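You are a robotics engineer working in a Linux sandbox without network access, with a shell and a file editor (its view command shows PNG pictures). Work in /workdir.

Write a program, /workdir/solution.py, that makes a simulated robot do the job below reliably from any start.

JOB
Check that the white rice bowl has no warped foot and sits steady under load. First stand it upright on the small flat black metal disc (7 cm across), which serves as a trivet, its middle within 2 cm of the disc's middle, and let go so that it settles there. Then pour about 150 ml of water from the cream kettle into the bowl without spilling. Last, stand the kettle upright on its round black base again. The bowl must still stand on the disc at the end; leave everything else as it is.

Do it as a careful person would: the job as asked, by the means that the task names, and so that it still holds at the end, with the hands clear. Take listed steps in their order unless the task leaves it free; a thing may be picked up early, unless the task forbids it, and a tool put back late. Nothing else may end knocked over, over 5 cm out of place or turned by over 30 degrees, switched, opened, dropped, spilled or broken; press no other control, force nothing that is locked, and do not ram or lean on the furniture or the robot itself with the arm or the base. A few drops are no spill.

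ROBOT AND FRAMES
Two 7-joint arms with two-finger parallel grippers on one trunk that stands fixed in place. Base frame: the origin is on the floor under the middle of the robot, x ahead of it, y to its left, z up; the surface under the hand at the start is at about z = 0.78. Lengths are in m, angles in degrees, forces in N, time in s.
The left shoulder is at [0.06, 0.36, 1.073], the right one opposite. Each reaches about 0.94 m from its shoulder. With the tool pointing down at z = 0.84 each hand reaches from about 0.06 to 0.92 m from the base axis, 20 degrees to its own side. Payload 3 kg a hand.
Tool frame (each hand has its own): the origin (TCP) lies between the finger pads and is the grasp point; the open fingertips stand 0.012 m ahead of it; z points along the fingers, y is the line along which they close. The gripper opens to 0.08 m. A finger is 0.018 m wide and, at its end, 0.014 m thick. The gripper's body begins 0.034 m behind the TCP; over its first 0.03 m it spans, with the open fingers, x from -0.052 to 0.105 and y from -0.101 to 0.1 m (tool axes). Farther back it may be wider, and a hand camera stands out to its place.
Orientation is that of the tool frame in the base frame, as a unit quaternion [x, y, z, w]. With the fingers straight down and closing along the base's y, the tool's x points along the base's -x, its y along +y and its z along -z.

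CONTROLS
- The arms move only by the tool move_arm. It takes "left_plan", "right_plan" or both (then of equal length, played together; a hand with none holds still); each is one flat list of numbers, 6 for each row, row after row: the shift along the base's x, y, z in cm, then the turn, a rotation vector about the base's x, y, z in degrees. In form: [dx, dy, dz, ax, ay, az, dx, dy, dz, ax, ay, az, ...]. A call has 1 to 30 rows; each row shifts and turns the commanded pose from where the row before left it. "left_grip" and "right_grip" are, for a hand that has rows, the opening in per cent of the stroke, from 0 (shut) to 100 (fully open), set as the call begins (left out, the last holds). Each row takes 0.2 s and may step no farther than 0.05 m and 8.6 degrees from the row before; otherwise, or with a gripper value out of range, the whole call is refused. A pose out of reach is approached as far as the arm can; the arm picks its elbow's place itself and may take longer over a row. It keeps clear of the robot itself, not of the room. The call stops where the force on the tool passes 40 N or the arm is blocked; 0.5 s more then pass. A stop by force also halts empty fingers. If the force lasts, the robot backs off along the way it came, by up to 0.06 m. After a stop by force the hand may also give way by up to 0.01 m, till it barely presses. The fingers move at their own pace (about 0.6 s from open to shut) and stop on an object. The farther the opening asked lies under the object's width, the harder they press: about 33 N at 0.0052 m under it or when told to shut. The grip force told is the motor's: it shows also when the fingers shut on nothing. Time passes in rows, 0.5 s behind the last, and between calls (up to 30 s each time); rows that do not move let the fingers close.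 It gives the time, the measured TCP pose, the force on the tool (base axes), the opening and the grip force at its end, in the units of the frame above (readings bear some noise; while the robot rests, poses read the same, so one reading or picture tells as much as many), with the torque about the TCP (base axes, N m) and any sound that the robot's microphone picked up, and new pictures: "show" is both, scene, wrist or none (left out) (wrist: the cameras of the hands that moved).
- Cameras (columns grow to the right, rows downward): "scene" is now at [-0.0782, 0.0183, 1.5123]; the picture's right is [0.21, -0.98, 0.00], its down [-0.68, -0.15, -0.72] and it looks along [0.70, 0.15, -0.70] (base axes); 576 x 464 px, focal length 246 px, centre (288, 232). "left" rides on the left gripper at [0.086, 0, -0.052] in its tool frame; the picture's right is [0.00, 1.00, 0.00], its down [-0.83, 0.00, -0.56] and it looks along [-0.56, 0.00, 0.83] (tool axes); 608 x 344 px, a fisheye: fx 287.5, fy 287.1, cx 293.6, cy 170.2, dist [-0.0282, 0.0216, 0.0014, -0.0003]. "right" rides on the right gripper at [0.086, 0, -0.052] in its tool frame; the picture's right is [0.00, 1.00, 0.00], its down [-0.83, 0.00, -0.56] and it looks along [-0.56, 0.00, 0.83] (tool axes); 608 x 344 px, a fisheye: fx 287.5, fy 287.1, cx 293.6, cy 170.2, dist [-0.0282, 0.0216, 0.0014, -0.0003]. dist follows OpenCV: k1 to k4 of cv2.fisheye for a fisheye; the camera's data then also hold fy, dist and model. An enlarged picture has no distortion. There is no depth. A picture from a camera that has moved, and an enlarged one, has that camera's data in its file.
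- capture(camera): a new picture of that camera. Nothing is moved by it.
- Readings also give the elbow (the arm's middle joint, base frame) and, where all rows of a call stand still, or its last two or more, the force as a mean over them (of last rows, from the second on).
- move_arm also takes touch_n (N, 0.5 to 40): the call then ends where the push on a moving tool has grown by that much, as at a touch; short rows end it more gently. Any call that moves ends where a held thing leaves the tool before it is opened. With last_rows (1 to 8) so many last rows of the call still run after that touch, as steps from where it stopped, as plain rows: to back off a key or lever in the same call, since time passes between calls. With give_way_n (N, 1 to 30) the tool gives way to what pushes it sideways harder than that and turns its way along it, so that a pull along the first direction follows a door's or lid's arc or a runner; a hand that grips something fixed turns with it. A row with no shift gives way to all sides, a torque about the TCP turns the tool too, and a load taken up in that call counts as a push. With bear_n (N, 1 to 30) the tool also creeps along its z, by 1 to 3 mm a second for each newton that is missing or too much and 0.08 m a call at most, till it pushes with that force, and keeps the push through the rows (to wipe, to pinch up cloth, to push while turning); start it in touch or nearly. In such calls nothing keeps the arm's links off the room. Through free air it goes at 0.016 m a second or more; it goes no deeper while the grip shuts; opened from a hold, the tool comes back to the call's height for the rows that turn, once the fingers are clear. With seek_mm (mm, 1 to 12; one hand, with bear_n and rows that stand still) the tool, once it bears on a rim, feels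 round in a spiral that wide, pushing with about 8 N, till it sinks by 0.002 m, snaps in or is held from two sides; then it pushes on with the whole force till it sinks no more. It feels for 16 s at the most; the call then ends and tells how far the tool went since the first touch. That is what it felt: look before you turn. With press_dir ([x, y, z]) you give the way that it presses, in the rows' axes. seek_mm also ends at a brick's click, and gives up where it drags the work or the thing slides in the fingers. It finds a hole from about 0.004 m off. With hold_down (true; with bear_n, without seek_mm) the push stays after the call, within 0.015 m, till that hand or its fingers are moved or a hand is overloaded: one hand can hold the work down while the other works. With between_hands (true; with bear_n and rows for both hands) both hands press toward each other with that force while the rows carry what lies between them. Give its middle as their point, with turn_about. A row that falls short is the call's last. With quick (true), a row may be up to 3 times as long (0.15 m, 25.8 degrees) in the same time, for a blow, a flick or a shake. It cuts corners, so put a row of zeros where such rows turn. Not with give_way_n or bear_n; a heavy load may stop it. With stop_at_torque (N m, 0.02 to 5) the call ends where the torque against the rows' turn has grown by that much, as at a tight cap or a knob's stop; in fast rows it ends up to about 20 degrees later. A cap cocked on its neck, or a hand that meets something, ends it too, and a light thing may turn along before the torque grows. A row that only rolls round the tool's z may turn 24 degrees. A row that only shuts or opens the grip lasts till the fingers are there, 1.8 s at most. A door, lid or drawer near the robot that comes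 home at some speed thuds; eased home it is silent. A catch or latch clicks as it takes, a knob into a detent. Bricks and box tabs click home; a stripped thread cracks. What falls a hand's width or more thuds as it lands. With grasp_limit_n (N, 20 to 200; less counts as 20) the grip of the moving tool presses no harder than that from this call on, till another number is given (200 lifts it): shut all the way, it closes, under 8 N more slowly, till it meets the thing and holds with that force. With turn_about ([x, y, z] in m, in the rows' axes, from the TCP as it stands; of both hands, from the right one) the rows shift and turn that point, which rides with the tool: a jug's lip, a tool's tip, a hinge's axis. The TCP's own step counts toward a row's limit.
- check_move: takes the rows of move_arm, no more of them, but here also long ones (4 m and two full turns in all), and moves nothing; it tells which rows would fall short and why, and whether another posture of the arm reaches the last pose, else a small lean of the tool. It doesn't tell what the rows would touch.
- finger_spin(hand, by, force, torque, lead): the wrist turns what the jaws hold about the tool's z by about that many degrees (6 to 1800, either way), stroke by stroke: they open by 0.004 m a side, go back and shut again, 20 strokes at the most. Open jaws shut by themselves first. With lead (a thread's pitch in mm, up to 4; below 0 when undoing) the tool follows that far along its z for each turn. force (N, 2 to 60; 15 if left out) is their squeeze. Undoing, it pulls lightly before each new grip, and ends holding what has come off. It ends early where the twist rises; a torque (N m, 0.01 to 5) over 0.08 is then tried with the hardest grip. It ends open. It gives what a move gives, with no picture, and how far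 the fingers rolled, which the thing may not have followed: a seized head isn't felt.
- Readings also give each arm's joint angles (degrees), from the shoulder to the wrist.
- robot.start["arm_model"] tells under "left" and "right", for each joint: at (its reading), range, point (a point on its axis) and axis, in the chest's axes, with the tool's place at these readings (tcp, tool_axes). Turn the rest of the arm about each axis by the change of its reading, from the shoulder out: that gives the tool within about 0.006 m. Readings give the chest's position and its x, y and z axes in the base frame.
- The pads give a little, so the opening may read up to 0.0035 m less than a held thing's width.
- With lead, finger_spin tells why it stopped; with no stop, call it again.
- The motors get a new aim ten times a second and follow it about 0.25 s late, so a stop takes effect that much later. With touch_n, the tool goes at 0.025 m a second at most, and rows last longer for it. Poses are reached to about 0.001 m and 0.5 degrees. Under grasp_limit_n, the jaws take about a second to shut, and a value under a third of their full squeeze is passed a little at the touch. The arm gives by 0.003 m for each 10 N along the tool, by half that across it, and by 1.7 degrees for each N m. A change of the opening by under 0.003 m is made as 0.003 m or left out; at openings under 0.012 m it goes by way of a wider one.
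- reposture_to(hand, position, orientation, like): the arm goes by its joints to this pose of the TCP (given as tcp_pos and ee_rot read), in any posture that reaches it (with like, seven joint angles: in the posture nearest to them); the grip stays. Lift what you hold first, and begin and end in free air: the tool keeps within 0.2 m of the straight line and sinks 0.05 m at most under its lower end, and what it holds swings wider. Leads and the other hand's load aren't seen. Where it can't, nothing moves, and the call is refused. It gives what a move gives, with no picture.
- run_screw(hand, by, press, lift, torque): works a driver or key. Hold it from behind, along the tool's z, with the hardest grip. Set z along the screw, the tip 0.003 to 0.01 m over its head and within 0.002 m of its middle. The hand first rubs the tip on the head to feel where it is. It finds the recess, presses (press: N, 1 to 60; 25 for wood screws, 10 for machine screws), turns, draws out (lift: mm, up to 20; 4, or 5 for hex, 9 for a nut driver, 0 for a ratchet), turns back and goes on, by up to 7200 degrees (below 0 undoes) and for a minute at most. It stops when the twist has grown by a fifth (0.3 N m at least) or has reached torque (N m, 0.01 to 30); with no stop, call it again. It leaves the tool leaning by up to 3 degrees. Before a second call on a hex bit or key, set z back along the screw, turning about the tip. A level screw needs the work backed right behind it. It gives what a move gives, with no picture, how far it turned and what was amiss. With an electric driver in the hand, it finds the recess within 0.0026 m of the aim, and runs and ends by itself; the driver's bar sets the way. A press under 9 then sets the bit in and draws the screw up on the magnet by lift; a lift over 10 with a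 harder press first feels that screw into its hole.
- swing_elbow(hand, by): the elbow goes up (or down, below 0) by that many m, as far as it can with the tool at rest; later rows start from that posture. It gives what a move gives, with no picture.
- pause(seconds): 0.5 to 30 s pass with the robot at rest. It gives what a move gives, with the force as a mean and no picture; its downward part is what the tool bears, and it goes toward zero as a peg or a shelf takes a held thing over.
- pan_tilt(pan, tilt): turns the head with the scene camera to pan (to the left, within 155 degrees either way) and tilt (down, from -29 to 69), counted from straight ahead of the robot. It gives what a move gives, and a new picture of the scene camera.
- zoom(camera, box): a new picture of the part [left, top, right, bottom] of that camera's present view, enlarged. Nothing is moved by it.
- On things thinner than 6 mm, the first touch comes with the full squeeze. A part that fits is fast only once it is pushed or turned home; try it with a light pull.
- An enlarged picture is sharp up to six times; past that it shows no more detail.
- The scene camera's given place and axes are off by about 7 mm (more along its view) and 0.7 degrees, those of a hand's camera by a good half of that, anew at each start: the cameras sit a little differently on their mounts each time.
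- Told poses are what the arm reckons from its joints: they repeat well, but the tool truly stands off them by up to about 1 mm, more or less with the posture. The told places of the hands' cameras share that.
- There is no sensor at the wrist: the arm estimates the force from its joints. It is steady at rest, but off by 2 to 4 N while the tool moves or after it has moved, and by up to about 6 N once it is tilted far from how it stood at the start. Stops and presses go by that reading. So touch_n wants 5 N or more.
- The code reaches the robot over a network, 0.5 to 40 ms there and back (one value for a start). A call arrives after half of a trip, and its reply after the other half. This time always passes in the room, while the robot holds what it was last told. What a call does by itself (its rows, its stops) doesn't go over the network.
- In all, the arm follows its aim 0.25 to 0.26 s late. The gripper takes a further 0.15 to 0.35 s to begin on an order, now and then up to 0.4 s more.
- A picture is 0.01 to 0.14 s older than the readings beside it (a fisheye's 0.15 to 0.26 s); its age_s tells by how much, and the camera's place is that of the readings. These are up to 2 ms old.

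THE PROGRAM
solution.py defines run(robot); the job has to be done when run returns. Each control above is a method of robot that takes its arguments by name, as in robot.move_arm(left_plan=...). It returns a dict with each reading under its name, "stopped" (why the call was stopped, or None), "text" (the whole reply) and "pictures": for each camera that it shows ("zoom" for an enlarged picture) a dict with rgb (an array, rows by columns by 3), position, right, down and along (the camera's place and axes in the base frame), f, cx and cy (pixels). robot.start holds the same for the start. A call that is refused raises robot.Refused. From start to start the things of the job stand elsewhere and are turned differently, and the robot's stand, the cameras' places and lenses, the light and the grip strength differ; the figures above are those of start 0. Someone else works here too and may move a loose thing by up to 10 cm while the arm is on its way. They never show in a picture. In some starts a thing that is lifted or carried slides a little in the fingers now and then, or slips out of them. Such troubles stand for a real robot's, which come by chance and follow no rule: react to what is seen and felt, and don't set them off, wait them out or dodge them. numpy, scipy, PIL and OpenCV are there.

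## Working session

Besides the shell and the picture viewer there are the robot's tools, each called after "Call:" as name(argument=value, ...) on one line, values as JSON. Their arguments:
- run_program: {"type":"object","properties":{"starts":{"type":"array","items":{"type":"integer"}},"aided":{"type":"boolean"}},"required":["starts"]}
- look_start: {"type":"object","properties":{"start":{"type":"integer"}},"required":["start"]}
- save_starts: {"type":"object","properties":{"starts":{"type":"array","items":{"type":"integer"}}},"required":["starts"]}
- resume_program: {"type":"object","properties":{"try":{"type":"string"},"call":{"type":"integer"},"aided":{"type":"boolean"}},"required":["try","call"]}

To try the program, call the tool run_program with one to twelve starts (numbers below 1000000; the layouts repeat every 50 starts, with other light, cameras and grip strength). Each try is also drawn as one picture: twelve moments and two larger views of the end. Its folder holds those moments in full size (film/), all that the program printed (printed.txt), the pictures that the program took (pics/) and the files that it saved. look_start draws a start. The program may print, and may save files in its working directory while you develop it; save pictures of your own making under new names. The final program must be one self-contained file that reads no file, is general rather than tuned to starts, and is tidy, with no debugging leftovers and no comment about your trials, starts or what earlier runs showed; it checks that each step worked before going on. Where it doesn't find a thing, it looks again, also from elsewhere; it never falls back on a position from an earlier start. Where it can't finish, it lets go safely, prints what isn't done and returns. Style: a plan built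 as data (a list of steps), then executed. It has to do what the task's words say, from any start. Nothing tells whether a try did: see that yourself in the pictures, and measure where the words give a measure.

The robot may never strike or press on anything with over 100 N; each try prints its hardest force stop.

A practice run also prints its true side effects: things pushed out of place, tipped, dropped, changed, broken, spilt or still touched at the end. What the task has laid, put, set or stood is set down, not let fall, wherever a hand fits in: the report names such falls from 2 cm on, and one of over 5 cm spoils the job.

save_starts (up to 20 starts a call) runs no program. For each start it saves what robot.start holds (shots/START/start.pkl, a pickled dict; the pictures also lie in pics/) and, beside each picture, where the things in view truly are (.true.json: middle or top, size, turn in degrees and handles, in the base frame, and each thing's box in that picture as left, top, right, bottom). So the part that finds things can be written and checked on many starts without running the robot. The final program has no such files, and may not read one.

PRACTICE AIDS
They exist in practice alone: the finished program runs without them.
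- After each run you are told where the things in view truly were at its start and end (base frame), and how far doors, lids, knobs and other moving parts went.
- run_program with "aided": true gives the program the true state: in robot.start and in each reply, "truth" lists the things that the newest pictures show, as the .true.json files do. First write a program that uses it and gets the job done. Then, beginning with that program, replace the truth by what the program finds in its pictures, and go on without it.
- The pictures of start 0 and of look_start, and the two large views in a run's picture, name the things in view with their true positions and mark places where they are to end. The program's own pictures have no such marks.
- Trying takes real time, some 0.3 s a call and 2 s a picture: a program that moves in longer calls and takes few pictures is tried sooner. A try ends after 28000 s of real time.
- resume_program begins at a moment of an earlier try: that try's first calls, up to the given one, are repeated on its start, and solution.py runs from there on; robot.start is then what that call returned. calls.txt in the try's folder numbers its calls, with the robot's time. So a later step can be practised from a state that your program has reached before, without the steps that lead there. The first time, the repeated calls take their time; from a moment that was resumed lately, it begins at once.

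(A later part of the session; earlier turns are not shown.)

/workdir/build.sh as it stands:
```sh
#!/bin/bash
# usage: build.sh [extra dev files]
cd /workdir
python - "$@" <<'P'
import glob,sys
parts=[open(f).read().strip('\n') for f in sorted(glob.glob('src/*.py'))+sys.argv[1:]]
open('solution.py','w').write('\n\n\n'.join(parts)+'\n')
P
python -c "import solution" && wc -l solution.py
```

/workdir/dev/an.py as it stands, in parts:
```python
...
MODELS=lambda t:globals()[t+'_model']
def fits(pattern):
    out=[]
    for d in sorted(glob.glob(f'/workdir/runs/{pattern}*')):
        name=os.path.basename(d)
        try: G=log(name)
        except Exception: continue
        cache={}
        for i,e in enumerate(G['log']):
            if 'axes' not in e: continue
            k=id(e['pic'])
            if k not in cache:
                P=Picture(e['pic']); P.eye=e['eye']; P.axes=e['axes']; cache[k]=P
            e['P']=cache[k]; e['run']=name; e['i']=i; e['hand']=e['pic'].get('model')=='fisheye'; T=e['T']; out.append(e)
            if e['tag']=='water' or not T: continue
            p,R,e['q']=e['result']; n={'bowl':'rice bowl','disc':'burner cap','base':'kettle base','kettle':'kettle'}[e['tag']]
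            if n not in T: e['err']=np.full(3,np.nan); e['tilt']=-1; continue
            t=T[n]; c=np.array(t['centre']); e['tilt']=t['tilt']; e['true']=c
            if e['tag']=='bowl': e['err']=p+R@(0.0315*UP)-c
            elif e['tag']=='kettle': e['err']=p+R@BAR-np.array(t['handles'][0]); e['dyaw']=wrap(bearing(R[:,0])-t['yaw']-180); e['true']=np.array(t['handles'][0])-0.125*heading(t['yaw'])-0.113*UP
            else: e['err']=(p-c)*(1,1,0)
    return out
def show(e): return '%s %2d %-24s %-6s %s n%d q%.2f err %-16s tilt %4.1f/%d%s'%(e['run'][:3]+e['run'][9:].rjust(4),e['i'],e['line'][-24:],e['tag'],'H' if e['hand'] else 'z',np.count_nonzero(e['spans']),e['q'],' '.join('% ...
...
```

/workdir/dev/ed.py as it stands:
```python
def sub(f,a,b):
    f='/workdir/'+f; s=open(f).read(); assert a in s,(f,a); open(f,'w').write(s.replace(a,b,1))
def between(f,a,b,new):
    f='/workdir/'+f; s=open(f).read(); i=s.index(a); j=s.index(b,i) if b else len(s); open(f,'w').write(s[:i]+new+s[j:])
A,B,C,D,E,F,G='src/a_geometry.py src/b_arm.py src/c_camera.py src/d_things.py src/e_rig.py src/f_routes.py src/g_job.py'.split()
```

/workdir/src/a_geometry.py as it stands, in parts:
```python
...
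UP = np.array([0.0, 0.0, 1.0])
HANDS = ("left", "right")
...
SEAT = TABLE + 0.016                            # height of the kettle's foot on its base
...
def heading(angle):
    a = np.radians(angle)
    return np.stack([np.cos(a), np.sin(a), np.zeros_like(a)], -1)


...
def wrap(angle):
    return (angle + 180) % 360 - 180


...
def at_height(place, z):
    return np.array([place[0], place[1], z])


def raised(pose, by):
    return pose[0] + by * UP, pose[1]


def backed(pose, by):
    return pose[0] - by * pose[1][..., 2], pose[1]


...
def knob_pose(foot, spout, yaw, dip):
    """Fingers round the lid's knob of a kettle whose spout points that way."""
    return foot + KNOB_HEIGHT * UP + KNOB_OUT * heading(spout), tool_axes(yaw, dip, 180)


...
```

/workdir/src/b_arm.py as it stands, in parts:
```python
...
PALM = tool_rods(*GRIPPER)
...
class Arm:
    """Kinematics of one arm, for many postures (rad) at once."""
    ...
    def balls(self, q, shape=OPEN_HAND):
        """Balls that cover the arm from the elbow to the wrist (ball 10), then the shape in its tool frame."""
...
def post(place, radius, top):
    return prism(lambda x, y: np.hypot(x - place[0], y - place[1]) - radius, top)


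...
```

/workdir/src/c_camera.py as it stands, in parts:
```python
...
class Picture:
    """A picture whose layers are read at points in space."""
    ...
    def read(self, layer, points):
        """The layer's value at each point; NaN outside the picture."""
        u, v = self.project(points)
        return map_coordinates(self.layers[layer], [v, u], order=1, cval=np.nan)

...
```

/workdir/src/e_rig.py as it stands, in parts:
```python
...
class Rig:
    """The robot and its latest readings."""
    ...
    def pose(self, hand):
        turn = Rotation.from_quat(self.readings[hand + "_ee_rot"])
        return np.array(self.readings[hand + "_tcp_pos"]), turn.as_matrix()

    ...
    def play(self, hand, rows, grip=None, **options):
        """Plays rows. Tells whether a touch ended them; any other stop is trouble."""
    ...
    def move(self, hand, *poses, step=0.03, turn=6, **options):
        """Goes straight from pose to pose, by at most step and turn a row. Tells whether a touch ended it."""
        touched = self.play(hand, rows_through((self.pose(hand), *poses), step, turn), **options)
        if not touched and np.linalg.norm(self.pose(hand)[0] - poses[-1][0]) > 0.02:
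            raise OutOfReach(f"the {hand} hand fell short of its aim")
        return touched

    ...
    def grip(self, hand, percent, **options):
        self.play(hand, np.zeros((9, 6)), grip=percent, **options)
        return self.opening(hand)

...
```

Call:
run_program(starts=[113,109,125,121,105,137], aided=true)

```text
start 113: the program ran to its end; ended at 361 s after 173 calls; force stops 0; side effects: none; picture: runs/030_start113/film.png
truly, at the start (base frame, m): rice bowl middle [0.654, -0.075, 0.812], turned -124.0 degrees; burner cap middle [0.537, 0.219, 0.788], turned 61.0 degrees; kettle middle [0.84, -0.325, 0.894], turned -90.0 degrees; urn tap lever middle [0.585, -0.56, 0.953], turned to 0.0 degrees (shut 0.0, open 60.0); mug middle [0.763, 0.19, 0.828], turned -80.0 degrees; sponge middle [0.58, -0.3, 0.795]; microwave power dial middle [0.64, 0.547, 0.974], turned to 180.0 degrees (shut 0.0, open 180.0); urn heat dial middle [0.632, -0.5, 0.831], turned to 180.0 degrees (shut 180.0, open 0.0); kettle lid middle [0.841, -0.297, 0.995], turned to -0.0 degrees (shut 0.0, open 82.0)
truly, at the end (base frame, m): rice bowl middle [0.534, 0.217, 0.828], turned -78.0 degrees; burner cap middle [0.537, 0.219, 0.788], turned 61.0 degrees; kettle middle [0.808, -0.281, 0.894], turned 160.0 degrees; urn tap lever middle [0.585, -0.56, 0.953], turned to 0.0 degrees (shut 0.0, open 60.0); urn lid middle [0.741, -0.56, 1.187], turned -90.0 degrees; microwave power dial middle [0.64, 0.547, 0.974], turned to 180.0 degrees (shut 0.0, open 180.0)
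truly, parts that move: urn tap lever turns from 0 (shut) to 60 (open) degrees: 0 at the start, 0 to 0 on the way, 0 at the end; microwave power dial turns from 0 (shut) to 180 (open) degrees: 180 at the start, 180 to 180 on the way, 180 at the end; urn heat dial turns from 180 (shut) to 0 (open) degrees: 180 at the start, 180 to 180 on the way, 180 at the end; kettle lid turns from 0 (shut) to 82 (open) degrees: -0 at the start, -0 to 0.4 on the way, -0 at the end; kettle switch turns from 0 (shut) to 14 (open) degrees: -0 at the start, -0 to -0 on the way, 0 at the end; tea table right drawer slides from 0 (shut) to 320 (open) mm: 0 at the start, 0 to 0 on the way, 0 at the end; microwave timer dial turns from 0 (shut) to 300 (open) degrees: -0 at the start, -0 to -0 on the way, -0 at the end
Could not turn the kettle's handle toward a hand: no free route for either arm.
seat touch [-1.9]; Done: the bowl stands on the disc with about 154 ml, the kettle on its base.
end t 360.7 calls 173

start 109: the program ran to its end; ended at 259 s after 166 calls; force stops 0; side effects: none; picture: runs/030_start109/film.png
truly, at the start (base frame, m): rice bowl middle [0.775, 0.202, 0.812], turned 99.0 degrees; burner cap middle [0.363, 0.291, 0.788], turned 91.0 degrees; kettle middle [0.88, -0.123, 0.894], turned -90.0 degrees; kettle lid middle [0.881, -0.095, 0.995], turned to -0.0 degrees (shut 0.0, open 82.0); kettle switch middle [0.783, -0.147, 0.818], turned to -0.0 degrees (shut 0.0, open 14.0); sponge middle [0.53, -0.25, 0.795]; microwave power dial middle [0.59, 0.597, 0.974], turned to 180.0 degrees (shut 0.0, open 180.0); urn lid middle [0.691, -0.51, 1.187], turned -90.0 degrees; kettle base middle [0.88, -0.092, 0.791], turned -90.0 degrees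; microwave timer dial middle [0.59, 0.597, 0.877], turned to -0.0 degrees (shut 0.0, open 300.0); urn tap lever middle [0.535, -0.51, 0.953], turned to 0.0 degrees (shut 0.0, open 60.0); urn heat dial middle [0.582, -0.45, 0.831], turned to 180.0 degrees (shut 180.0, open 0.0)
truly, at the end (base frame, m): rice bowl middle [0.37, 0.291, 0.828], turned 169.0 degrees; burner cap middle [0.363, 0.291, 0.788], turned 90.0 degrees; kettle middle [0.844, -0.098, 0.894], turned -169.0 degrees; urn lid middle [0.691, -0.51, 1.187], turned -90.0 degrees; urn tap lever middle [0.535, -0.51, 0.953], turned to 0.0 degrees (shut 0.0, open 60.0); microwave power dial middle [0.59, 0.597, 0.974], turned to 180.0 degrees (shut 0.0, open 180.0)
truly, parts that move: kettle lid turns from 0 (shut) to 82 (open) degrees: -0 at the start, -0 to 0.1 on the way, -0 at the end; kettle switch turns from 0 (shut) to 14 (open) degrees: -0 at the start, -0 to -0 on the way, 0 at the end; microwave power dial turns from 0 (shut) to 180 (open) degrees: 180 at the start, 180 to 180 on the way, 180 at the end; microwave timer dial turns from 0 (shut) to 300 (open) degrees: -0 at the start, -0 to -0 on the way, -0 at the end; urn tap lever turns from 0 (shut) to 60 (open) degrees: 0 at the start, 0 to 0 on the way, 0 at the end; urn heat dial turns from 180 (shut) to 0 (open) degrees: 180 at the start, 180 to 180 on the way, 180 at the end
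seat touch [-7.1]; Done: the bowl stands on the disc with about 155 ml, the kettle on its base.
end t 258.6 calls 166

start 125: the program ran to its end; ended at 330 s after 207 calls; force stops 0; side effects: none; picture: runs/030_start125/film.png
truly, at the start (base frame, m): rice bowl middle [0.655, -0.087, 0.812], turned -166.0 degrees; burner cap middle [0.465, -0.102, 0.788], turned 49.0 degrees; kettle middle [0.79, -0.329, 0.894], turned -90.0 degrees; urn lid middle [0.691, -0.56, 1.187], turned -90.0 degrees; urn tap lever middle [0.535, -0.56, 0.953], turned to 0.0 degrees (shut 0.0, open 60.0); kettle lid middle [0.791, -0.301, 0.995], turned to -0.0 degrees (shut 0.0, open 82.0); urn heat dial middle [0.582, -0.5, 0.831], turned to 180.0 degrees (shut 180.0, open 0.0); urn middle [0.665, -0.56, 0.975], turned -90.0 degrees; kettle switch middle [0.693, -0.353, 0.818], turned to -0.0 degrees (shut 0.0, open 14.0); sponge middle [0.53, -0.3, 0.795]
truly, at the end (base frame, m): rice bowl middle [0.473, -0.103, 0.828], turned 171.0 degrees; burner cap middle [0.465, -0.102, 0.788], turned 49.0 degrees; kettle middle [0.769, -0.271, 0.894], turned 129.0 degrees; urn lid middle [0.691, -0.56, 1.187], turned -90.0 degrees; urn tap lever middle [0.535, -0.56, 0.953], turned to 0.0 degrees (shut 0.0, open 60.0); microwave power dial middle [0.59, 0.547, 0.974], turned to 180.0 degrees (shut 0.0, open 180.0)
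truly, parts that move: urn tap lever turns from 0 (shut) to 60 (open) degrees: 0 at the start, 0 to 0 on the way, 0 at the end; kettle lid turns from 0 (shut) to 82 (open) degrees: -0 at the start, -0 to 1 on the way, -0 at the end; urn heat dial turns from 180 (shut) to 0 (open) degrees: 180 at the start, 180 to 180 on the way, 180 at the end; kettle switch turns from 0 (shut) to 14 (open) degrees: -0 at the start, -0 to -0 on the way, 0 at the end; microwave power dial turns from 0 (shut) to 180 (open) degrees: 180 at the start, 180 to 180 on the way, 180 at the end; microwave timer dial turns from 0 (shut) to 300 (open) degrees: -0 at the start, -0 to -0 on the way, -0 at the end
MOVED rice bowl [0.655, -0.087, 0.812] [0.658, -0.028, 0.812] call 13 t 20.2 [0.8  0.09]
Could not pick up the bowl: the bowl is not where it should be.
seat touch [-2.7]; Done: the bowl stands on the disc with about 140 ml, the kettle on its base.
end t 329.4 calls 207

start 121: the program ran to its end; ended at 526 s after 254 calls; force stops 0; side effects: none; picture: runs/030_start121/film.png
truly, at the start (base frame, m): rice bowl middle [0.638, -0.031, 0.812], turned -56.0 degrees; burner cap middle [0.419, -0.148, 0.788], turned -13.0 degrees; kettle middle [0.79, -0.299, 0.894], turned -90.0 degrees; urn tap lever middle [0.535, -0.56, 0.953], turned to 0.0 degrees (shut 0.0, open 60.0); sponge middle [0.53, -0.3, 0.795]; urn heat dial middle [0.582, -0.5, 0.831], turned to 180.0 degrees (shut 180.0, open 0.0); urn lid middle [0.691, -0.56, 1.187], turned -90.0 degrees; kettle switch middle [0.693, -0.323, 0.818], turned to -0.0 degrees (shut 0.0, open 14.0); tea towel middle [0.371, -0.603, 0.781], its own corners [[0.291, -0.45, 0.782], [0.289, -0.746, 0.781],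 [0.442, -0.753, 0.781], [0.444, -0.457, 0.782]], 100% lying open; kettle lid middle [0.791, -0.271, 0.995], turned to -0.0 degrees (shut 0.0, open 82.0); urn middle [0.665, -0.56, 0.975], turned -90.0 degrees; tea table right drawer middle [0.416, -0.48, 0.666], slid to 0.0 (shut 0.0, open 0.32)
truly, at the end (base frame, m): rice bowl middle [0.338, -0.172, 0.819], turned -103.0 degrees; burner cap middle [0.401, -0.159, 0.788], turned -14.0 degrees; kettle middle [0.768, -0.266, 0.894], turned 149.0 degrees; urn lid middle [0.691, -0.56, 1.187], turned -90.0 degrees; urn tap lever middle [0.535, -0.56, 0.953], turned to 0.0 degrees (shut 0.0, open 60.0); microwave power dial middle [0.59, 0.547, 0.974], turned to 180.0 degrees (shut 0.0, open 180.0)
truly, parts that move: urn tap lever turns from 0 (shut) to 60 (open) degrees: 0 at the start, 0 to 0 on the way, 0 at the end; urn heat dial turns from 180 (shut) to 0 (open) degrees: 180 at the start, 180 to 180 on the way, 180 at the end; kettle switch turns from 0 (shut) to 14 (open) degrees: -0 at the start, -0 to -0 on the way, 0 at the end; kettle lid turns from 0 (shut) to 82 (open) degrees: -0 at the start, -0 to 3.3 on the way, -0 at the end; tea table right drawer slides from 0 (shut) to 320 (open) mm: 0 at the start, 0 to 0 on the way, 0 at the end; microwave power dial turns from 0 (shut) to 180 (open) degrees: 180 at the start, 180 to 180 on the way, 180 at the end
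Could not turn the kettle's handle toward a hand: the hand touched something on its way to the lid's knob.
Could not turn the kettle's handle toward a hand: the kettle is not where it should be.
Could not turn the kettle's handle toward a hand: the fingers missed the lid's knob.
Could not turn the kettle's handle toward a hand: the kettle does not turn on its base.
MOVED rice bowl [0.413, -0.145, 0.828] [0.338, -0.172, 0.819] call 228 t 466.9 [0.83 0.39]
MOVED burner cap [0.419, -0.148, 0.788] [0.401, -0.159, 0.788] call 228 t 466.9 [0.84 0.35]
Could not pour 150 ml into the bowl: the bowl is not where it should be.
seat touch [-6.1]; Could not turn the kettle's handle toward a hand: the bowl has left its place on the disc.
Not done: turn the kettle's handle toward a hand
end t 524.5 calls 254

start 105: the program ran to its end; ended at 337 s after 216 calls; force stops 0; side effects: none; picture: runs/030_start105/film.png
truly, at the start (base frame, m): rice bowl middle [0.612, 0.222, 0.812], turned 79.0 degrees; burner cap middle [0.433, 0.04, 0.788], turned -162.0 degrees; kettle middle [0.84, -0.279, 0.894], turned -90.0 degrees; mug middle [0.763, 0.236, 0.828], turned -80.0 degrees; sponge middle [0.58, -0.3, 0.795]; kettle lid middle [0.841, -0.251, 0.995], turned to -0.0 degrees (shut 0.0, open 82.0); microwave power dial middle [0.64, 0.547, 0.974], turned to 180.0 degrees (shut 0.0, open 180.0); kettle switch middle [0.743, -0.303, 0.818], turned to -0.0 degrees (shut 0.0, open 14.0); microwave timer dial middle [0.64, 0.547, 0.877], turned to -0.0 degrees (shut 0.0, open 300.0); mug middle [0.899, 0.235, 0.828], turned -92.0 degrees; urn tap lever middle [0.585, -0.56, 0.953], turned to 0.0 degrees (shut 0.0, open 60.0); mug middle [0.896, 0.111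, 0.828], turned -103.0 degrees; urn heat dial middle [0.632, -0.5, 0.831], turned to 180.0 degrees (shut 180.0, open 0.0); kettle base middle [0.84, -0.248, 0.791], turned -90.0 degrees
truly, at the end (base frame, m): rice bowl middle [0.428, 0.046, 0.828], turned 46.0 degrees; burner cap middle [0.433, 0.04, 0.788], turned -162.0 degrees; kettle middle [0.811, -0.237, 0.894], turned 159.0 degrees; urn tap lever middle [0.585, -0.56, 0.953], turned to 0.0 degrees (shut 0.0, open 60.0); urn lid middle [0.741, -0.56, 1.187], turned -90.0 degrees; microwave power dial middle [0.64, 0.547, 0.974], turned to 180.0 degrees (shut 0.0, open 180.0)
truly, parts that move: kettle lid turns from 0 (shut) to 82 (open) degrees: -0 at the start, -0 to 0.7 on the way, -0 at the end; microwave power dial turns from 0 (shut) to 180 (open) degrees: 180 at the start, 180 to 180 on the way, 180 at the end; kettle switch turns from 0 (shut) to 14 (open) degrees: -0 at the start, -0 to -0 on the way, 0 at the end; microwave timer dial turns from 0 (shut) to 300 (open) degrees: -0 at the start, -0 to -0 on the way, -0 at the end; urn tap lever turns from 0 (shut) to 60 (open) degrees: 0 at the start, 0 to 0 on the way, 0 at the end; urn heat dial turns from 180 (shut) to 0 (open) degrees: 180 at the start, 180 to 180 on the way, 180 at the end; lunch box lid turns from 0 (shut) to 105 (open) degrees: -0 at the start, -0 to -0 on the way, -0 at the end; tea table right drawer slides from 0 (shut) to 320 (open) mm: 0 at the start, 0 to 0 on the way, 0 at the end
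seat touch [3.2]; Done: the bowl stands on the disc with about 140 ml, the kettle on its base.
end t 336.7 calls 216

start 137: the program ran to its end; ended at 262 s after 165 calls; force stops 0; side effects: none; picture: runs/030_start137/film.png
truly, at the start (base frame, m): rice bowl middle [0.547, 0.105, 0.812], turned 90.0 degrees; burner cap middle [0.321, -0.119, 0.788], turned 28.0 degrees; kettle middle [0.79, -0.28, 0.894], turned -90.0 degrees; sponge middle [0.53, -0.3, 0.795]; kettle lid middle [0.791, -0.252, 0.995], turned to -0.0 degrees (shut 0.0, open 82.0); urn tap lever middle [0.535, -0.56, 0.953], turned to 0.0 degrees (shut 0.0, open 60.0); kettle switch middle [0.693, -0.304, 0.818], turned to -0.0 degrees (shut 0.0, open 14.0); urn lid middle [0.691, -0.56, 1.187], turned -90.0 degrees; mug middle [0.713, 0.235, 0.828], turned -80.0 degrees; urn heat dial middle [0.582, -0.5, 0.831], turned to 180.0 degrees (shut 180.0, open 0.0); microwave power dial middle [0.59, 0.547, 0.974], turned to 180.0 degrees (shut 0.0, open 180.0)
truly, at the end (base frame, m): rice bowl middle [0.323, -0.123, 0.828], turned 51.0 degrees; burner cap middle [0.321, -0.119, 0.788], turned 28.0 degrees; kettle middle [0.77, -0.222, 0.894], turned 125.0 degrees; urn lid middle [0.691, -0.56, 1.187], turned -90.0 degrees; urn tap lever middle [0.535, -0.56, 0.953], turned to 0.0 degrees (shut 0.0, open 60.0); microwave power dial middle [0.59, 0.547, 0.974], turned to 180.0 degrees (shut 0.0, open 180.0)
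truly, parts that move: kettle lid turns from 0 (shut) to 82 (open) degrees: -0 at the start, -0 to 0.3 on the way, -0 at the end; urn tap lever turns from 0 (shut) to 60 (open) degrees: 0 at the start, 0 to 0 on the way, 0 at the end; kettle switch turns from 0 (shut) to 14 (open) degrees: -0 at the start, -0 to -0 on the way, 0 at the end; urn heat dial turns from 180 (shut) to 0 (open) degrees: 180 at the start, 180 to 180 on the way, 180 at the end; microwave power dial turns from 0 (shut) to 180 (open) degrees: 180 at the start, 180 to 180 on the way, 180 at the end; tea table right drawer slides from 0 (shut) to 320 (open) mm: 0 at the start, 0 to 0 on the way, 0 at the end
seat touch [-7.9]; Done: the bowl stands on the disc with about 150 ml, the kettle on its base.
end t 261.8 calls 165
```

```bash
cd /workdir; export OMP_NUM_THREADS=1; python dev/s2.py 030
```

```text
030_start105 bowl 8mm/5° kettle 0mm/0° z0.894 onset d81/77 125,126,127,151 d85 => 133 ; 139,141,140,158 d86 => 140 | b:l k:l-23 t:r-117 t:r-10 kq0.49
030_start109 bowl 7mm/5° kettle 5mm/0° z0.894 onset d82/77 129,132,131,134 d88 => 155 | b:l k:l2 t:r-93 kq0.39
030_start113 bowl 4mm/3° kettle 3mm/0° z0.894 onset d81/75 91,103,119,128 d93 => 154 | b:l k:r-20 t:r-117 kq0.34
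030_start121 bowl 64mm/17° kettle 5mm/0° z0.894  | b:r k:r-50 t:r-148 k:r-50 t:r-136 k:r-37 t:r-95 t:r10 k:r-38 t:r-75 t:r-24 t:r-14 k:r-39 t:r-9
    030 121 35 turn_kettle              kettle z n4 q0.29 err   12  210   14   tilt  0.0/0 yaw -109.7
    030 121 46 turn_kettle              kettle z n4 q0.39 err    6  164   29   tilt  0.0/0 yaw -76.2
    030 121 47 tle/twist/look_at_kettle kettle H n2 q0.40 err   25  149    0   tilt  0.0/0 yaw -76.2
    030 121 48 tle/twist/look_at_kettle kettle H n2 q0.28 err   25  150    0   tilt  0.0/0 yaw -76.2
    030 121 77 lift_kettle              base   z n3 q0.40 err  -37   17    0   tilt  0.0/0
    030 121 81 lift_kettle/kettle_foot  kettle H n6 q0.59 err    1   -1    7   tilt  4.2/2 yaw 0.8
    030 121 82 lift_kettle/kettle_foot  kettle H n6 q0.59 err    1   -1    7   tilt  4.2/2 yaw 0.8
    030 121 83 lift_kettle/kettle_foot  kettle H n6 q0.59 err    1   -1    7   tilt  4.1/2 yaw 0.8
    030 121 84 carry_kettle/kettle_foot kettle H n6 q0.40 err    4   -3   17   tilt 36.6/28 yaw 0.8
    030 121 85 carry_kettle/kettle_foot kettle H n6 q0.40 err    4   -3   16   tilt 35.9/28 yaw 0.8
    030 121 86 carry_kettle/kettle_foot kettle H n6 q0.40 err    4   -3   17   tilt 36.5/28 yaw 0.9
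    030 121 89 pour/follow_bowl         bowl   z n2 q0.06 err   48   39   45   tilt  3.4/17
    030 121 93 lower_kettle/kettle_foot kettle H n6 q0.58 err    1   -1    8   tilt  1.7/1 yaw 0.1
    030 121 94 lower_kettle/kettle_foot kettle H n6 q0.58 err    1   -1    8   tilt  1.6/1 yaw 0.1
    030 121 96 survey/bowl_stands       bowl   z n5 q0.06 err   17   30   70   tilt 12.3/17
030_start125 bowl 8mm/5° kettle 3mm/0° z0.894 onset d81/77 111,111,125,143 d85 => 135 ; 153,139,138,155 d85 => 140 | b:r b:r k:l-50 t:r-146 kq0.26
    030 125  9 pick_bowl                bowl   H n5 q0.10 err  -28  -50    7   tilt 14.9/0
030_start137 bowl 4mm/5° kettle 3mm/0° z0.894 onset d85/77 131,130,132,141 d91 => 150 | b:l k:r-50 t:r-147 kq0.47
    030 137 91 return_kettle            base   z n3 q0.06 err  -24   57   -0   tilt  0.0/0
```

View /workdir/runs/030_start121/film.png

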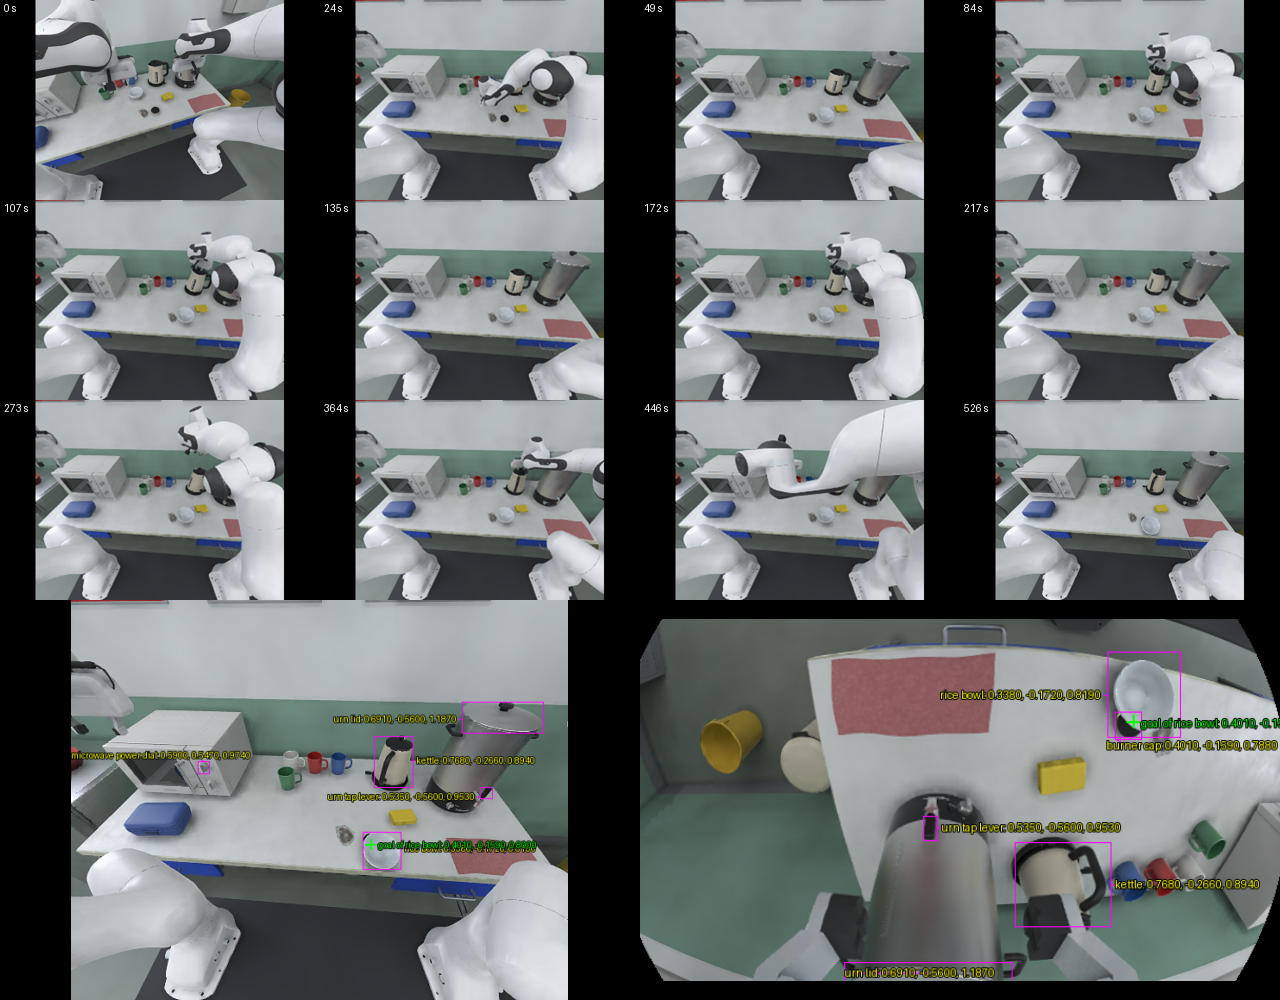

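```bash
cd /workdir; export OMP_NUM_THREADS=1; cat > /tmp/t.py <<'P'
exec(open('/workdir/dev/an.py').read())
for n in log('030_start121')['notes']:
    if len(n)==4: print(n)
E=fits('030_start121')
for e in E:
    if e['tag']=='kettle' and (e['hand'] or 'find' not in e['line'] or e['q']>0.35) and e['i']<88 and 'kettle_foot' not in e['line']: print(show(e),'true spout %.0f'%wrap(e['T']['kettle']['yaw']+180),e['call'])
P
python /tmp/t.py
```

```text
(10, 'bowl_route', 'right', [90.0, -22.79, -57.62, -0.03])
(35, 'kettle_route', 'right', [-50.0, 0.65, -0.26, 1.32, -70.12, 20.27, 0.5, 0.09, 1.16, -51.0, -48.4])
(37, 'twist_route', 'right', [-148.4, -27.73, 80.63])
(69, 'kettle_route', 'right', [-50.0, 0.3, 0.14, 1.19, -28.4, 27.1, 0.36, 0.1, 1.3, -57.14, -41.42])
(71, 'twist_route', 'right', [-135.94, -30.61, 81.09])
(103, 'kettle_route', 'right', [-37.25, 0.36, 0.08, 1.23, -43.07, 37.7, 0.62, 0.11, 1.16, -36.47, -52.75])
(105, 'twist_route', 'right', [-95.22, -48.39, 74.88])
(130, 'twist_route', 'right', [10.41, -50.13, 67.9])
(147, 'kettle_route', 'right', [-38.13, 0.31, 0.06, 1.18, -30.82, 22.17, 0.49, -0.28, 1.26, -3.58, -86.84])
(155, 'twist_route', 'right', [-75.25, 7.43, 71.43])
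(175, 'twist_route', 'right', [-24.03, -5.23, 69.12])
(188, 'twist_route', 'right', [-14.07, -12.52, 65.52])
(205, 'kettle_route', 'right', [-39.1, 0.43, 0.15, 1.27, -19.8, 23.85, 0.63, 0.03, 1.27, -32.99, -50.41])
(207, 'twist_route', 'right', [-9.19, -15.39, 65.28])
030 121  2 survey/find              kettle z n4 q0.45 err -118  160   29   tilt  0.0/0 yaw -103.8 true spout 90 6
030 121  3 survey/find              kettle z n4 q0.55 err    2    6   32   tilt  0.0/0 yaw 1.3 true spout 90 6
030 121  4 survey/find              kettle z n4 q0.55 err    2    6   32   tilt  0.0/0 yaw 1.3 true spout 90 6
030 121  7 survey/find              kettle z n4 q0.36 err  -66  236   30   tilt  0.0/0 yaw -147.2 true spout 90 6
030 121 16 survey/find              kettle z n4 q0.46 err -139  167   28   tilt  0.0/0 yaw -103.8 true spout 90 32
030 121 17 survey/find              kettle z n4 q0.55 err  -19   13   32   tilt  0.0/0 yaw 1.3 true spout 90 32
030 121 18 survey/find              kettle z n4 q0.55 err  -19   13   32   tilt  0.0/0 yaw 1.3 true spout 90 32
030 121 21 survey/find              kettle z n4 q0.36 err  -86  243   29   tilt  0.0/0 yaw -147.3 true spout 90 32
030 121 23 tle/twist/look_at_kettle kettle H n2 q0.59 err    2   -2    0   tilt  0.0/0 yaw 1.3 true spout 90 39
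030 121 24 tle/twist/look_at_kettle kettle H n2 q0.45 err    1   -1    0   tilt  0.0/0 yaw 1.3 true spout 90 41
030 121 27 survey/find              kettle z n4 q0.56 err  -19   13   32   tilt  0.0/0 yaw 1.5 true spout 78 66
030 121 31 survey/find              kettle z n4 q0.36 err  -62  241   31   tilt  0.0/0 yaw -135.4 true spout 78 66
030 121 33 tle/twist/look_at_kettle kettle H n2 q0.61 err    3   -2    0   tilt  0.0/0 yaw 1.5 true spout 78 73
030 121 34 tle/twist/look_at_kettle kettle H n2 q0.45 err    2   -1    0   tilt  0.0/0 yaw 1.5 true spout 78 75
030 121 35 turn_kettle              kettle z n4 q0.29 err   12  210   14   tilt  0.0/0 yaw -109.7 true spout 51 97
030 121 37 survey/find              kettle z n4 q0.35 err  -62   68   32   tilt  0.0/0 yaw -31.7 true spout 51 100
030 121 38 survey/find              kettle z n4 q0.57 err  -12    7   27   tilt  0.0/0 yaw 2.4 true spout 51 100
030 121 42 survey/find              kettle z n4 q0.38 err   -4  214   28   tilt  0.0/0 yaw -109.5 true spout 51 100
030 121 44 tle/twist/look_at_kettle kettle H n2 q0.45 err    3   -4    0   tilt  0.0/0 yaw 2.4 true spout 51 107
030 121 45 tle/twist/look_at_kettle kettle H n2 q0.38 err    3   -4    0   tilt  0.0/0 yaw 2.4 true spout 51 109
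030 121 46 turn_kettle              kettle z n4 q0.39 err    6  164   29   tilt  0.0/0 yaw -76.2 true spout 29 126
030 121 47 tle/twist/look_at_kettle kettle H n2 q0.40 err   25  149    0   tilt  0.0/0 yaw -76.2 true spout 29 132
030 121 48 tle/twist/look_at_kettle kettle H n2 q0.28 err   25  150    0   tilt  0.0/0 yaw -76.2 true spout 29 134
030 121 50 survey/find              kettle z n4 q0.57 err  -12    8   25   tilt  0.0/0 yaw 1.5 true spout 32 144
030 121 51 survey/find              kettle z n4 q0.57 err  -12    8   25   tilt  0.0/0 yaw 1.5 true spout 32 144
030 121 52 survey/find              kettle z n4 q0.36 err  180  -10   26   tilt  0.0/0 yaw 103.6 true spout 32 144
030 121 55 survey/find              kettle z n4 q0.39 err   24  185   28   tilt  0.0/0 yaw -90.7 true spout 32 144
030 121 57 tle/twist/look_at_kettle kettle H n2 q0.46 err    1   -2    0   tilt  0.0/0 yaw 1.5 true spout 32 157
030 121 58 tle/twist/look_at_kettle kettle H n2 q0.34 err    1   -2    0   tilt  0.0/0 yaw 1.5 true spout 32 159
030 121 59 turn_kettle              kettle z n4 q0.65 err  -18   10   29   tilt  0.0/0 yaw 0.8 true spout -16 171
030 121 60 tle/twist/look_at_kettle kettle H n2 q0.58 err    0   -0    0   tilt  0.0/0 yaw 0.8 true spout -16 177
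030 121 61 tle/twist/look_at_kettle kettle H n2 q0.38 err    1   -0    0   tilt  0.0/0 yaw 0.8 true spout -16 179
030 121 62 turn_kettle              kettle z n4 q0.60 err  -17   10   29   tilt  0.0/0 yaw 0.3 true spout -25 186
030 121 63 tle/twist/look_at_kettle kettle H n2 q0.46 err    0    0    0   tilt  0.0/0 yaw 0.3 true spout -25 190
030 121 64 tle/twist/look_at_kettle kettle H n2 q0.33 err   -1   -1    0   tilt  0.0/0 yaw 0.3 true spout -25 192
030 121 65 turn_kettle              kettle z n4 q0.57 err  -16   10   28   tilt  0.0/0 yaw 0.7 true spout -31 199
030 121 67 survey/find              kettle z n4 q0.57 err  -17   10   28   tilt  0.0/0 yaw 0.7 true spout -31 202
030 121 69 survey/find              kettle z n4 q0.36 err  146 -162   31   tilt  0.0/0 yaw 149.2 true spout -31 202
030 121 70 survey/find              kettle z n4 q0.36 err  209  -78   31   tilt  0.0/0 yaw -161.5 true spout -31 202
030 121 72 survey/find              kettle z n4 q0.57 err  -17   10   28   tilt  0.0/0 yaw 0.7 true spout -31 202
030 121 74 tle/twist/look_at_kettle kettle H n2 q0.46 err   -0   -1    0   tilt  0.0/0 yaw 0.7 true spout -31 209
030 121 75 tle/twist/look_at_kettle kettle H n2 q0.32 err    0   -1    0   tilt  0.0/0 yaw 0.7 true spout -31 211
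030 121 76 turn_kettle              kettle z n4 q0.57 err  -17   10   29   tilt  0.0/0 yaw 0.4 true spout -32 218
030 121 78 ft_kettle/look_at_kettle kettle H n3 q0.75 err   -2    0    0   tilt  0.0/0 yaw 0.5 true spout -32 222
030 121 79 ft_kettle/look_at_kettle kettle H n3 q0.59 err   -2    0    0   tilt  0.0/0 yaw 0.1 true spout -32 224
030 121 87 carry_kettle/tip         kettle H n3 q0.43 err    0   -2    3   tilt 45.3/44 yaw -0.8 true spout -84 233
```

```bash
cd /workdir; export OMP_NUM_THREADS=1; cat > /tmp/t.py <<'P'
exec(open('/workdir/dev/an.py').read())
for pat in ('027','028','030'):
  E=fits(pat)
  for run in sorted({e['run'] for e in E}):
    R=[e for e in E if e['run']==run]; G=log(run); out=run
    b=[e for e in R if 'over_disc' in e['line']][0]; out+=' grip %s'%max(b['rd'][h+'_gripper_force'] for h in HANDS)
    k=[e for e in R if 'lift_kettle/kettle_foot' in e['line']]; pre=[e for e in R if 'lift_kettle/look' in e['line']]
    if k:
        h=max(HANDS,key=lambda h:k[0]['rd'][h+'_gripper_force']); out+=' %s %.0f weight %.1f'%(h[0],k[0]['rd'][h+'_gripper_force'],pre[-1]['rd'][h+'_ft_force'][2]-k[0]['rd'][h+'_ft_force'][2])
    for n in G['notes']:
        if n[1]=='twist_route':
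            a=[e for e in R if e['call']<=n[0]][-1]; z=[e for e in R if e['call']>n[0] and not e['hand']]
            if z: out+=' | %s %.0f>%.0f y%.0f d%.0f'%(n[2][0],n[3][0],wrap(z[0]['T']['kettle']['yaw']-a['T']['kettle']['yaw']),*n[3][1:])
    print(out)
E=fits('030_start121'); st=log('030_start121')['start']; arm=Arm(st,'right')
for e in E[78:85]:
    c,r=arm.balls(np.radians(e['rd']['right_joint angles']),PALM); d=post([0.413,-0.145],0.065,0.86)(c)-r; print(e['call'],e['line'],d.argmin(),d.min().round(3),c[d.argmin()],e['rd']['right_joint angles'],e['T']['rice bowl']['centre'])
P
python /tmp/t.py
```

```text
bash:  6435 Killed                     python /tmp/t.py
```

```bash
cd /workdir; export OMP_NUM_THREADS=1; free -g | head -2; df -h . | tail -1; cat > /tmp/p.py <<'P'
exec(open('dev/ed.py').read())
sub('dev/an.py','''P=Picture(e['pic']); P.eye=e['eye']; P.axes=e['axes']; cache[k]=P''','''P=Lazy(e['pic'],e['eye'],e['axes']); cache[k]=P''')
sub('dev/an.py','def fits(','''class Lazy(Picture):
    def __init__(s,data,eye,axes): s.data,s.eye,s.axes=data,eye,axes
    def __getattr__(s,n):
        if n!='layers': raise AttributeError(n)
        s.layers=Picture(s.data).layers; return s.layers
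def fits(''')
P
python /tmp/p.py; python /tmp/t.py
```

```text
               total        used        free      shared  buff/cache   available
Mem:               3           0           3           0           0           3
/dev/vda        252G  3.9G   78G   5% /
027_start126 grip 21.1 l 18 weight 13.8 | l -93>-73 y-24 d67 | r -16>-15 y13 d75
027_start133 grip 30.6 l 0 weight 12.2 | r -147>-142 y-29 d70
028_start100 grip 26.0 l 6 weight 11.4 | r -94>-83 y22 d78
028_start101 grip 27.6 l 1 weight 14.3 | l -92>-73 y-25 d67 | r -15>-10 y10 d77
028_start102 grip 39.3 l 14 weight 14.1 | r -108>-105 y22 d83
028_start104 grip 25.0 r 20 weight 13.2 | r -139>-125 y-44 d74
028_start105 grip 28.7
028_start106 grip 34.3 l 0 weight 14.3 | r -148>-140 y8 d81
028_start107 grip 34.3 l 11 weight 12.6 | r -121>-118 y5 d76
028_start108 grip 32.6 l 0 weight 13.8 | r -101>-97 y12 d67
030_start105 grip 28.6 l 0 weight 15.3 | r -117>-103 y-18 d79 | r -10>-9 y-21 d80
030_start109 grip 21.6 l 18 weight 14.4 | r -93>-81 y11 d55
030_start113 grip 43.5 r 4 weight 13.6 | r -117>-113 y-34 d69
030_start121 grip 22.9 r 2 weight 14.0 | r -148>-12 y-28 d81 | r -136>-27 y-31 d81 | r -95>-22 y-48 d75 | r 10>3 y-50 d68 | r -75>-48 y7 d71 | r -24>-9 y-5 d69 | r -14>-6 y-13 d66 | r -9>-1 y-15 d65
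030_start125 grip 42.7 l 0 weight 15.9 | r -146>-141 y-64 d77
030_start137 grip 37.0 r 17 weight 6.8 | r -147>-143 y-32 d86
222 lift_kettle/look_at_kettle 14 0.125 [ 0.5644 -0.1378  1.0005] [69.6, 18.1, -43.6, 125.8, -108.3, 61.8, -33.0] [0.413, -0.145, 0.828]
224 lift_kettle/look_at_kettle 11 -0.006 [ 0.4624 -0.0849  0.9024] [66.7, 37.6, -36.5, 124.4, -103.2, 62.5, -16.6] [0.413, -0.145, 0.828]
224 lift_kettle 11 -0.006 [ 0.4624 -0.0849  0.9024] [66.7, 37.6, -36.5, 124.4, -103.2, 62.5, -16.6] [0.413, -0.145, 0.828]
229 lift_kettle/kettle_foot 11 0.022 [ 0.5267 -0.1241  0.9106] [63.2, 42.5, -41.4, 117.4, -108.6, 62.5, -15.0] [0.338, -0.172, 0.819]
229 lift_kettle/kettle_foot 11 0.022 [ 0.5267 -0.1241  0.9106] [63.2, 42.5, -41.4, 117.4, -108.6, 62.5, -15.0] [0.338, -0.172, 0.819]
229 lift_kettle/kettle_foot 11 0.022 [ 0.5267 -0.1241  0.9106] [63.2, 42.5, -41.4, 117.4, -108.6, 62.5, -15.0] [0.338, -0.172, 0.819]
232 carry_kettle/kettle_foot 9 0.387 [0.3996 0.0648 1.2778] [77.0, 18.0, -34.4, 87.8, -63.4, 71.5, -82.7] [0.338, -0.172, 0.819]
```

```bash
cd /workdir; cat > dev/x6.py <<'P'
def run(robot):
    rig=Rig.__new__(Rig); rig.robot=robot; rig.readings=robot.start; h='right'
    def state():
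        rig.play(h,np.zeros((2,6)),show='wrist'); T={t['name']:t for t in rig.readings['truth']}; k=T['kettle']
        return at_height(np.array(k['handles'][0])-0.125*heading(k['yaw']),SEAT),wrap(k['yaw']+180),k['tilt']
    def trial(name,by,dip=81,off=(0,0,0),turn=4,lift=0,centre=False,yaw=-28):
        foot,sp,_=state()
        arc=[knob_pose(foot+np.array(off)/1000,sp+by*s,yaw+by*(s-0.5),dip) for s in np.linspace(0,1,4)]
        rig.move(h,raised(rig.pose(h),0.008),backed(arc[0],0.012)); rig.move(h,arc[0],step=0.01)
        if centre: rig.grip(h,0,give_way_n=centre)
        o=rig.grip(h,0); f0=np.array(rig.readings[h+'_ft_force']); t0=rig.readings[h+'_wrist_torque'][2]; d=rig.pose(h)[0]-arc[0][0]
        if not centre: d=0*d
        rig.move(h,*[(p+d+lift/1000*UP,R) for p,R in arc[0 if lift else 1:]],turn=turn)
        f=np.array(rig.readings[h+'_ft_force']); t=rig.readings[h+'_wrist_torque'][2]-t0; tl=state()[2]
        rig.grip(h,60); f2,sp2,_=state()
        print('%-12s %4.0f>%4.0f open %.4f f0 %s f %s tq %.2f tilt %s d %s'%(name,by,wrap(sp2-sp),o,f0,f,t,tl,(d*1000).round(1)))
    trial('exact',-37); trial('exact',37)
    trial('fast',-37,turn=8); trial('slow',37,turn=1.5)
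    trial('off x+3',-37,off=(3,0,0)); trial('off y-3',37,off=(0,-3,0))
    trial('low',-37,off=(0,0,-3)); trial('high',37,off=(0,0,4))
    trial('lift2',-37,lift=2); trial('lift5',37,lift=5)
    trial('dip65',-37,dip=65); trial('centre',37,off=(3,-3,0),centre=3)
P
./build.sh dev/x6.py
```

```text
1201 solution.py
```

Call:
resume_program(try="030_start121", call=41, aided=true)

```text
start 121: the program ran to its end; ended at 239 s after 97 calls; force stops 0; side effects: none; picture: runs/031_start121/film.png
truly, at the start (base frame, m): rice bowl middle [0.638, -0.031, 0.812], turned -56.0 degrees; burner cap middle [0.419, -0.148, 0.788], turned -13.0 degrees; kettle middle [0.79, -0.299, 0.894], turned -90.0 degrees; urn tap lever middle [0.535, -0.56, 0.953], turned to 0.0 degrees (shut 0.0, open 60.0); sponge middle [0.53, -0.3, 0.795]; urn heat dial middle [0.582, -0.5, 0.831], turned to 180.0 degrees (shut 180.0, open 0.0); urn lid middle [0.691, -0.56, 1.187], turned -90.0 degrees; kettle switch middle [0.693, -0.323, 0.818], turned to -0.0 degrees (shut 0.0, open 14.0); tea towel middle [0.371, -0.603, 0.781], its own corners [[0.291, -0.45, 0.782], [0.289, -0.746, 0.781], [0.442, -0.753, 0.781], [0.444, -0.457, 0.782]], 100% lying open; kettle lid middle [0.791, -0.271, 0.995], turned to -0.0 degrees (shut 0.0, open 82.0); urn middle [0.665, -0.56, 0.975], turned -90.0 degrees; tea table right drawer middle [0.416, -0.48, 0.666], slid to 0.0 (shut 0.0, open 0.32)
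truly, at the end (base frame, m): rice bowl middle [0.413, -0.145, 0.828], turned -91.0 degrees; burner cap middle [0.419, -0.148, 0.788], turned -13.0 degrees; kettle middle [0.764, -0.287, 0.894], turned -136.0 degrees; kettle lid middle [0.784, -0.268, 0.995], turned to -0.0 degrees (shut 0.0, open 82.0); kettle base middle [0.789, -0.268, 0.791], turned -89.0 degrees; kettle switch middle [0.679, -0.235, 0.818], turned to 0.0 degrees (shut 0.0, open 14.0); mug middle [0.851, -0.035, 0.828], turned -86.0 degrees; urn lid middle [0.691, -0.56, 1.187], turned -90.0 degrees; sponge middle [0.53, -0.3, 0.795]; urn middle [0.665, -0.56, 0.975], turned -90.0 degrees; urn heat dial middle [0.582, -0.5, 0.831], turned to 180.0 degrees (shut 180.0, open 0.0); urn tap lever middle [0.535, -0.56, 0.953], turned to 0.0 degrees (shut 0.0, open 60.0); microwave power dial middle [0.59, 0.547, 0.974], turned to 180.0 degrees (shut 0.0, open 180.0); mug middle [0.846, 0.091, 0.828], turned -103.0 degrees
truly, parts that move: urn tap lever turns from 0 (shut) to 60 (open) degrees: 0 at the start, 0 to 0 on the way, 0 at the end; urn heat dial turns from 180 (shut) to 0 (open) degrees: 180 at the start, 180 to 180 on the way, 180 at the end; kettle switch turns from 0 (shut) to 14 (open) degrees: -0 at the start, -0 to -0 on the way, 0 at the end; kettle lid turns from 0 (shut) to 82 (open) degrees: -0 at the start, -0 to 2.8 on the way, -0 at the end; tea table right drawer slides from 0 (shut) to 320 (open) mm: 0 at the start, 0 to 0 on the way, 0 at the end; microwave power dial turns from 0 (shut) to 180 (open) degrees: 180 at the start, 180 to 180 on the way, 180 at the end
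exact         -37> -13 open 0.0229 f0 [ 1.2 -2.1  0.5] f [0.6 0.5 1.6] tq 0.18 tilt 0 d [0. 0. 0.]
exact          37>  11 open 0.0229 f0 [ 0.5 -0.2  0.6] f [ 1.5 -1.7 -0.6] tq -0.15 tilt 0 d [0. 0. 0.]
fast          -37> -26 open 0.0229 f0 [0.6 1.  0.8] f [-0.6  2.7  0.9] tq 0.13 tilt 0 d [-0. -0. -0.]
slow           37>  22 open 0.0229 f0 [-0.3  1.2  0.6] f [0.1 0.7 1.4] tq -0.21 tilt 0 d [ 0. -0. -0.]
off x+3       -37> -29 open 0.0229 f0 [-0.6  0.6 -1.4] f [-0.4 -1.1 -0.3] tq 0.25 tilt 0 d [ 0. -0. -0.]
off y-3        37>  13 open 0.0229 f0 [ 1.   0.9 -1. ] f [3.7 2.1 2.8] tq -0.31 tilt 1 d [ 0.  0. -0.]
low           -37> -27 open 0.0229 f0 [-0.4 -0.1  0.4] f [1.1 0.8 1. ] tq 0.19 tilt 0 d [-0. -0.  0.]
high           37>  24 open 0.0229 f0 [ 0.2  1.  -0.2] f [-3.4  0.2 -0.2] tq -0.24 tilt 0 d [ 0.  0. -0.]
lift2         -37> -31 open 0.0229 f0 [ 0.8 -0.1 -1. ] f [ 0.6 -0.7 -0.7] tq 0.08 tilt 0 d [ 0. -0. -0.]
lift5          37>  32 open 0.0229 f0 [0.  1.4 0. ] f [-0.5  1.1 -0.8] tq -0.21 tilt 0 d [-0. -0.  0.]
dip65         -37> -31 open 0.0229 f0 [ 0.4  2.  -1.2] f [ 0.4 -0.5 -1.1] tq 0.39 tilt 0 d [-0.  0. -0.]
centre         37>   9 open 0.0229 f0 [ 1.2  1.6 -0.7] f [4.  1.9 4.3] tq -0.08 tilt 2 d [ 0.4 -1.1 -0.1]
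```

```bash
cd /workdir; python - <<'P'
s=open('dev/x6.py').read(); s=s[:s.index("    trial('exact',-37)")]
s=s.replace("print('%-12s %4.0f>%4.0f open %.4f f0 %s f %s tq %.2f tilt %s d %s'%(name,by,wrap(sp2-sp),o,f0,f,t,tl,(d*1000).round(1)))","print('%s at %.0f: %.0f fz %.0f t%s'%(name,sp,wrap(sp2-sp),f[2],tl),end=' | ' if by<0 else '\\n')")
s+='''    for k in [dict(lift=3),dict(lift=3,dip=65),dict(dip=65),dict(lift=3,off=(3,-3,0)),dict(lift=3,dip=65,off=(3,-3,0)),dict(dip=65,off=(3,-3,0)),dict(lift=6,off=(3,-3,0)),dict(lift=6,dip=65,off=(-3,3,0)),dict(lift=3,dip=55,off=(3,-3,0)),dict(lift=3,turn=8,off=(3,-3,0))]:
        trial(str(k),-37,**k); trial('',37,**k)
'''
open('dev/x6.py','w').write(s)
P
./build.sh dev/x6.py
```

```text
1197 solution.py
```

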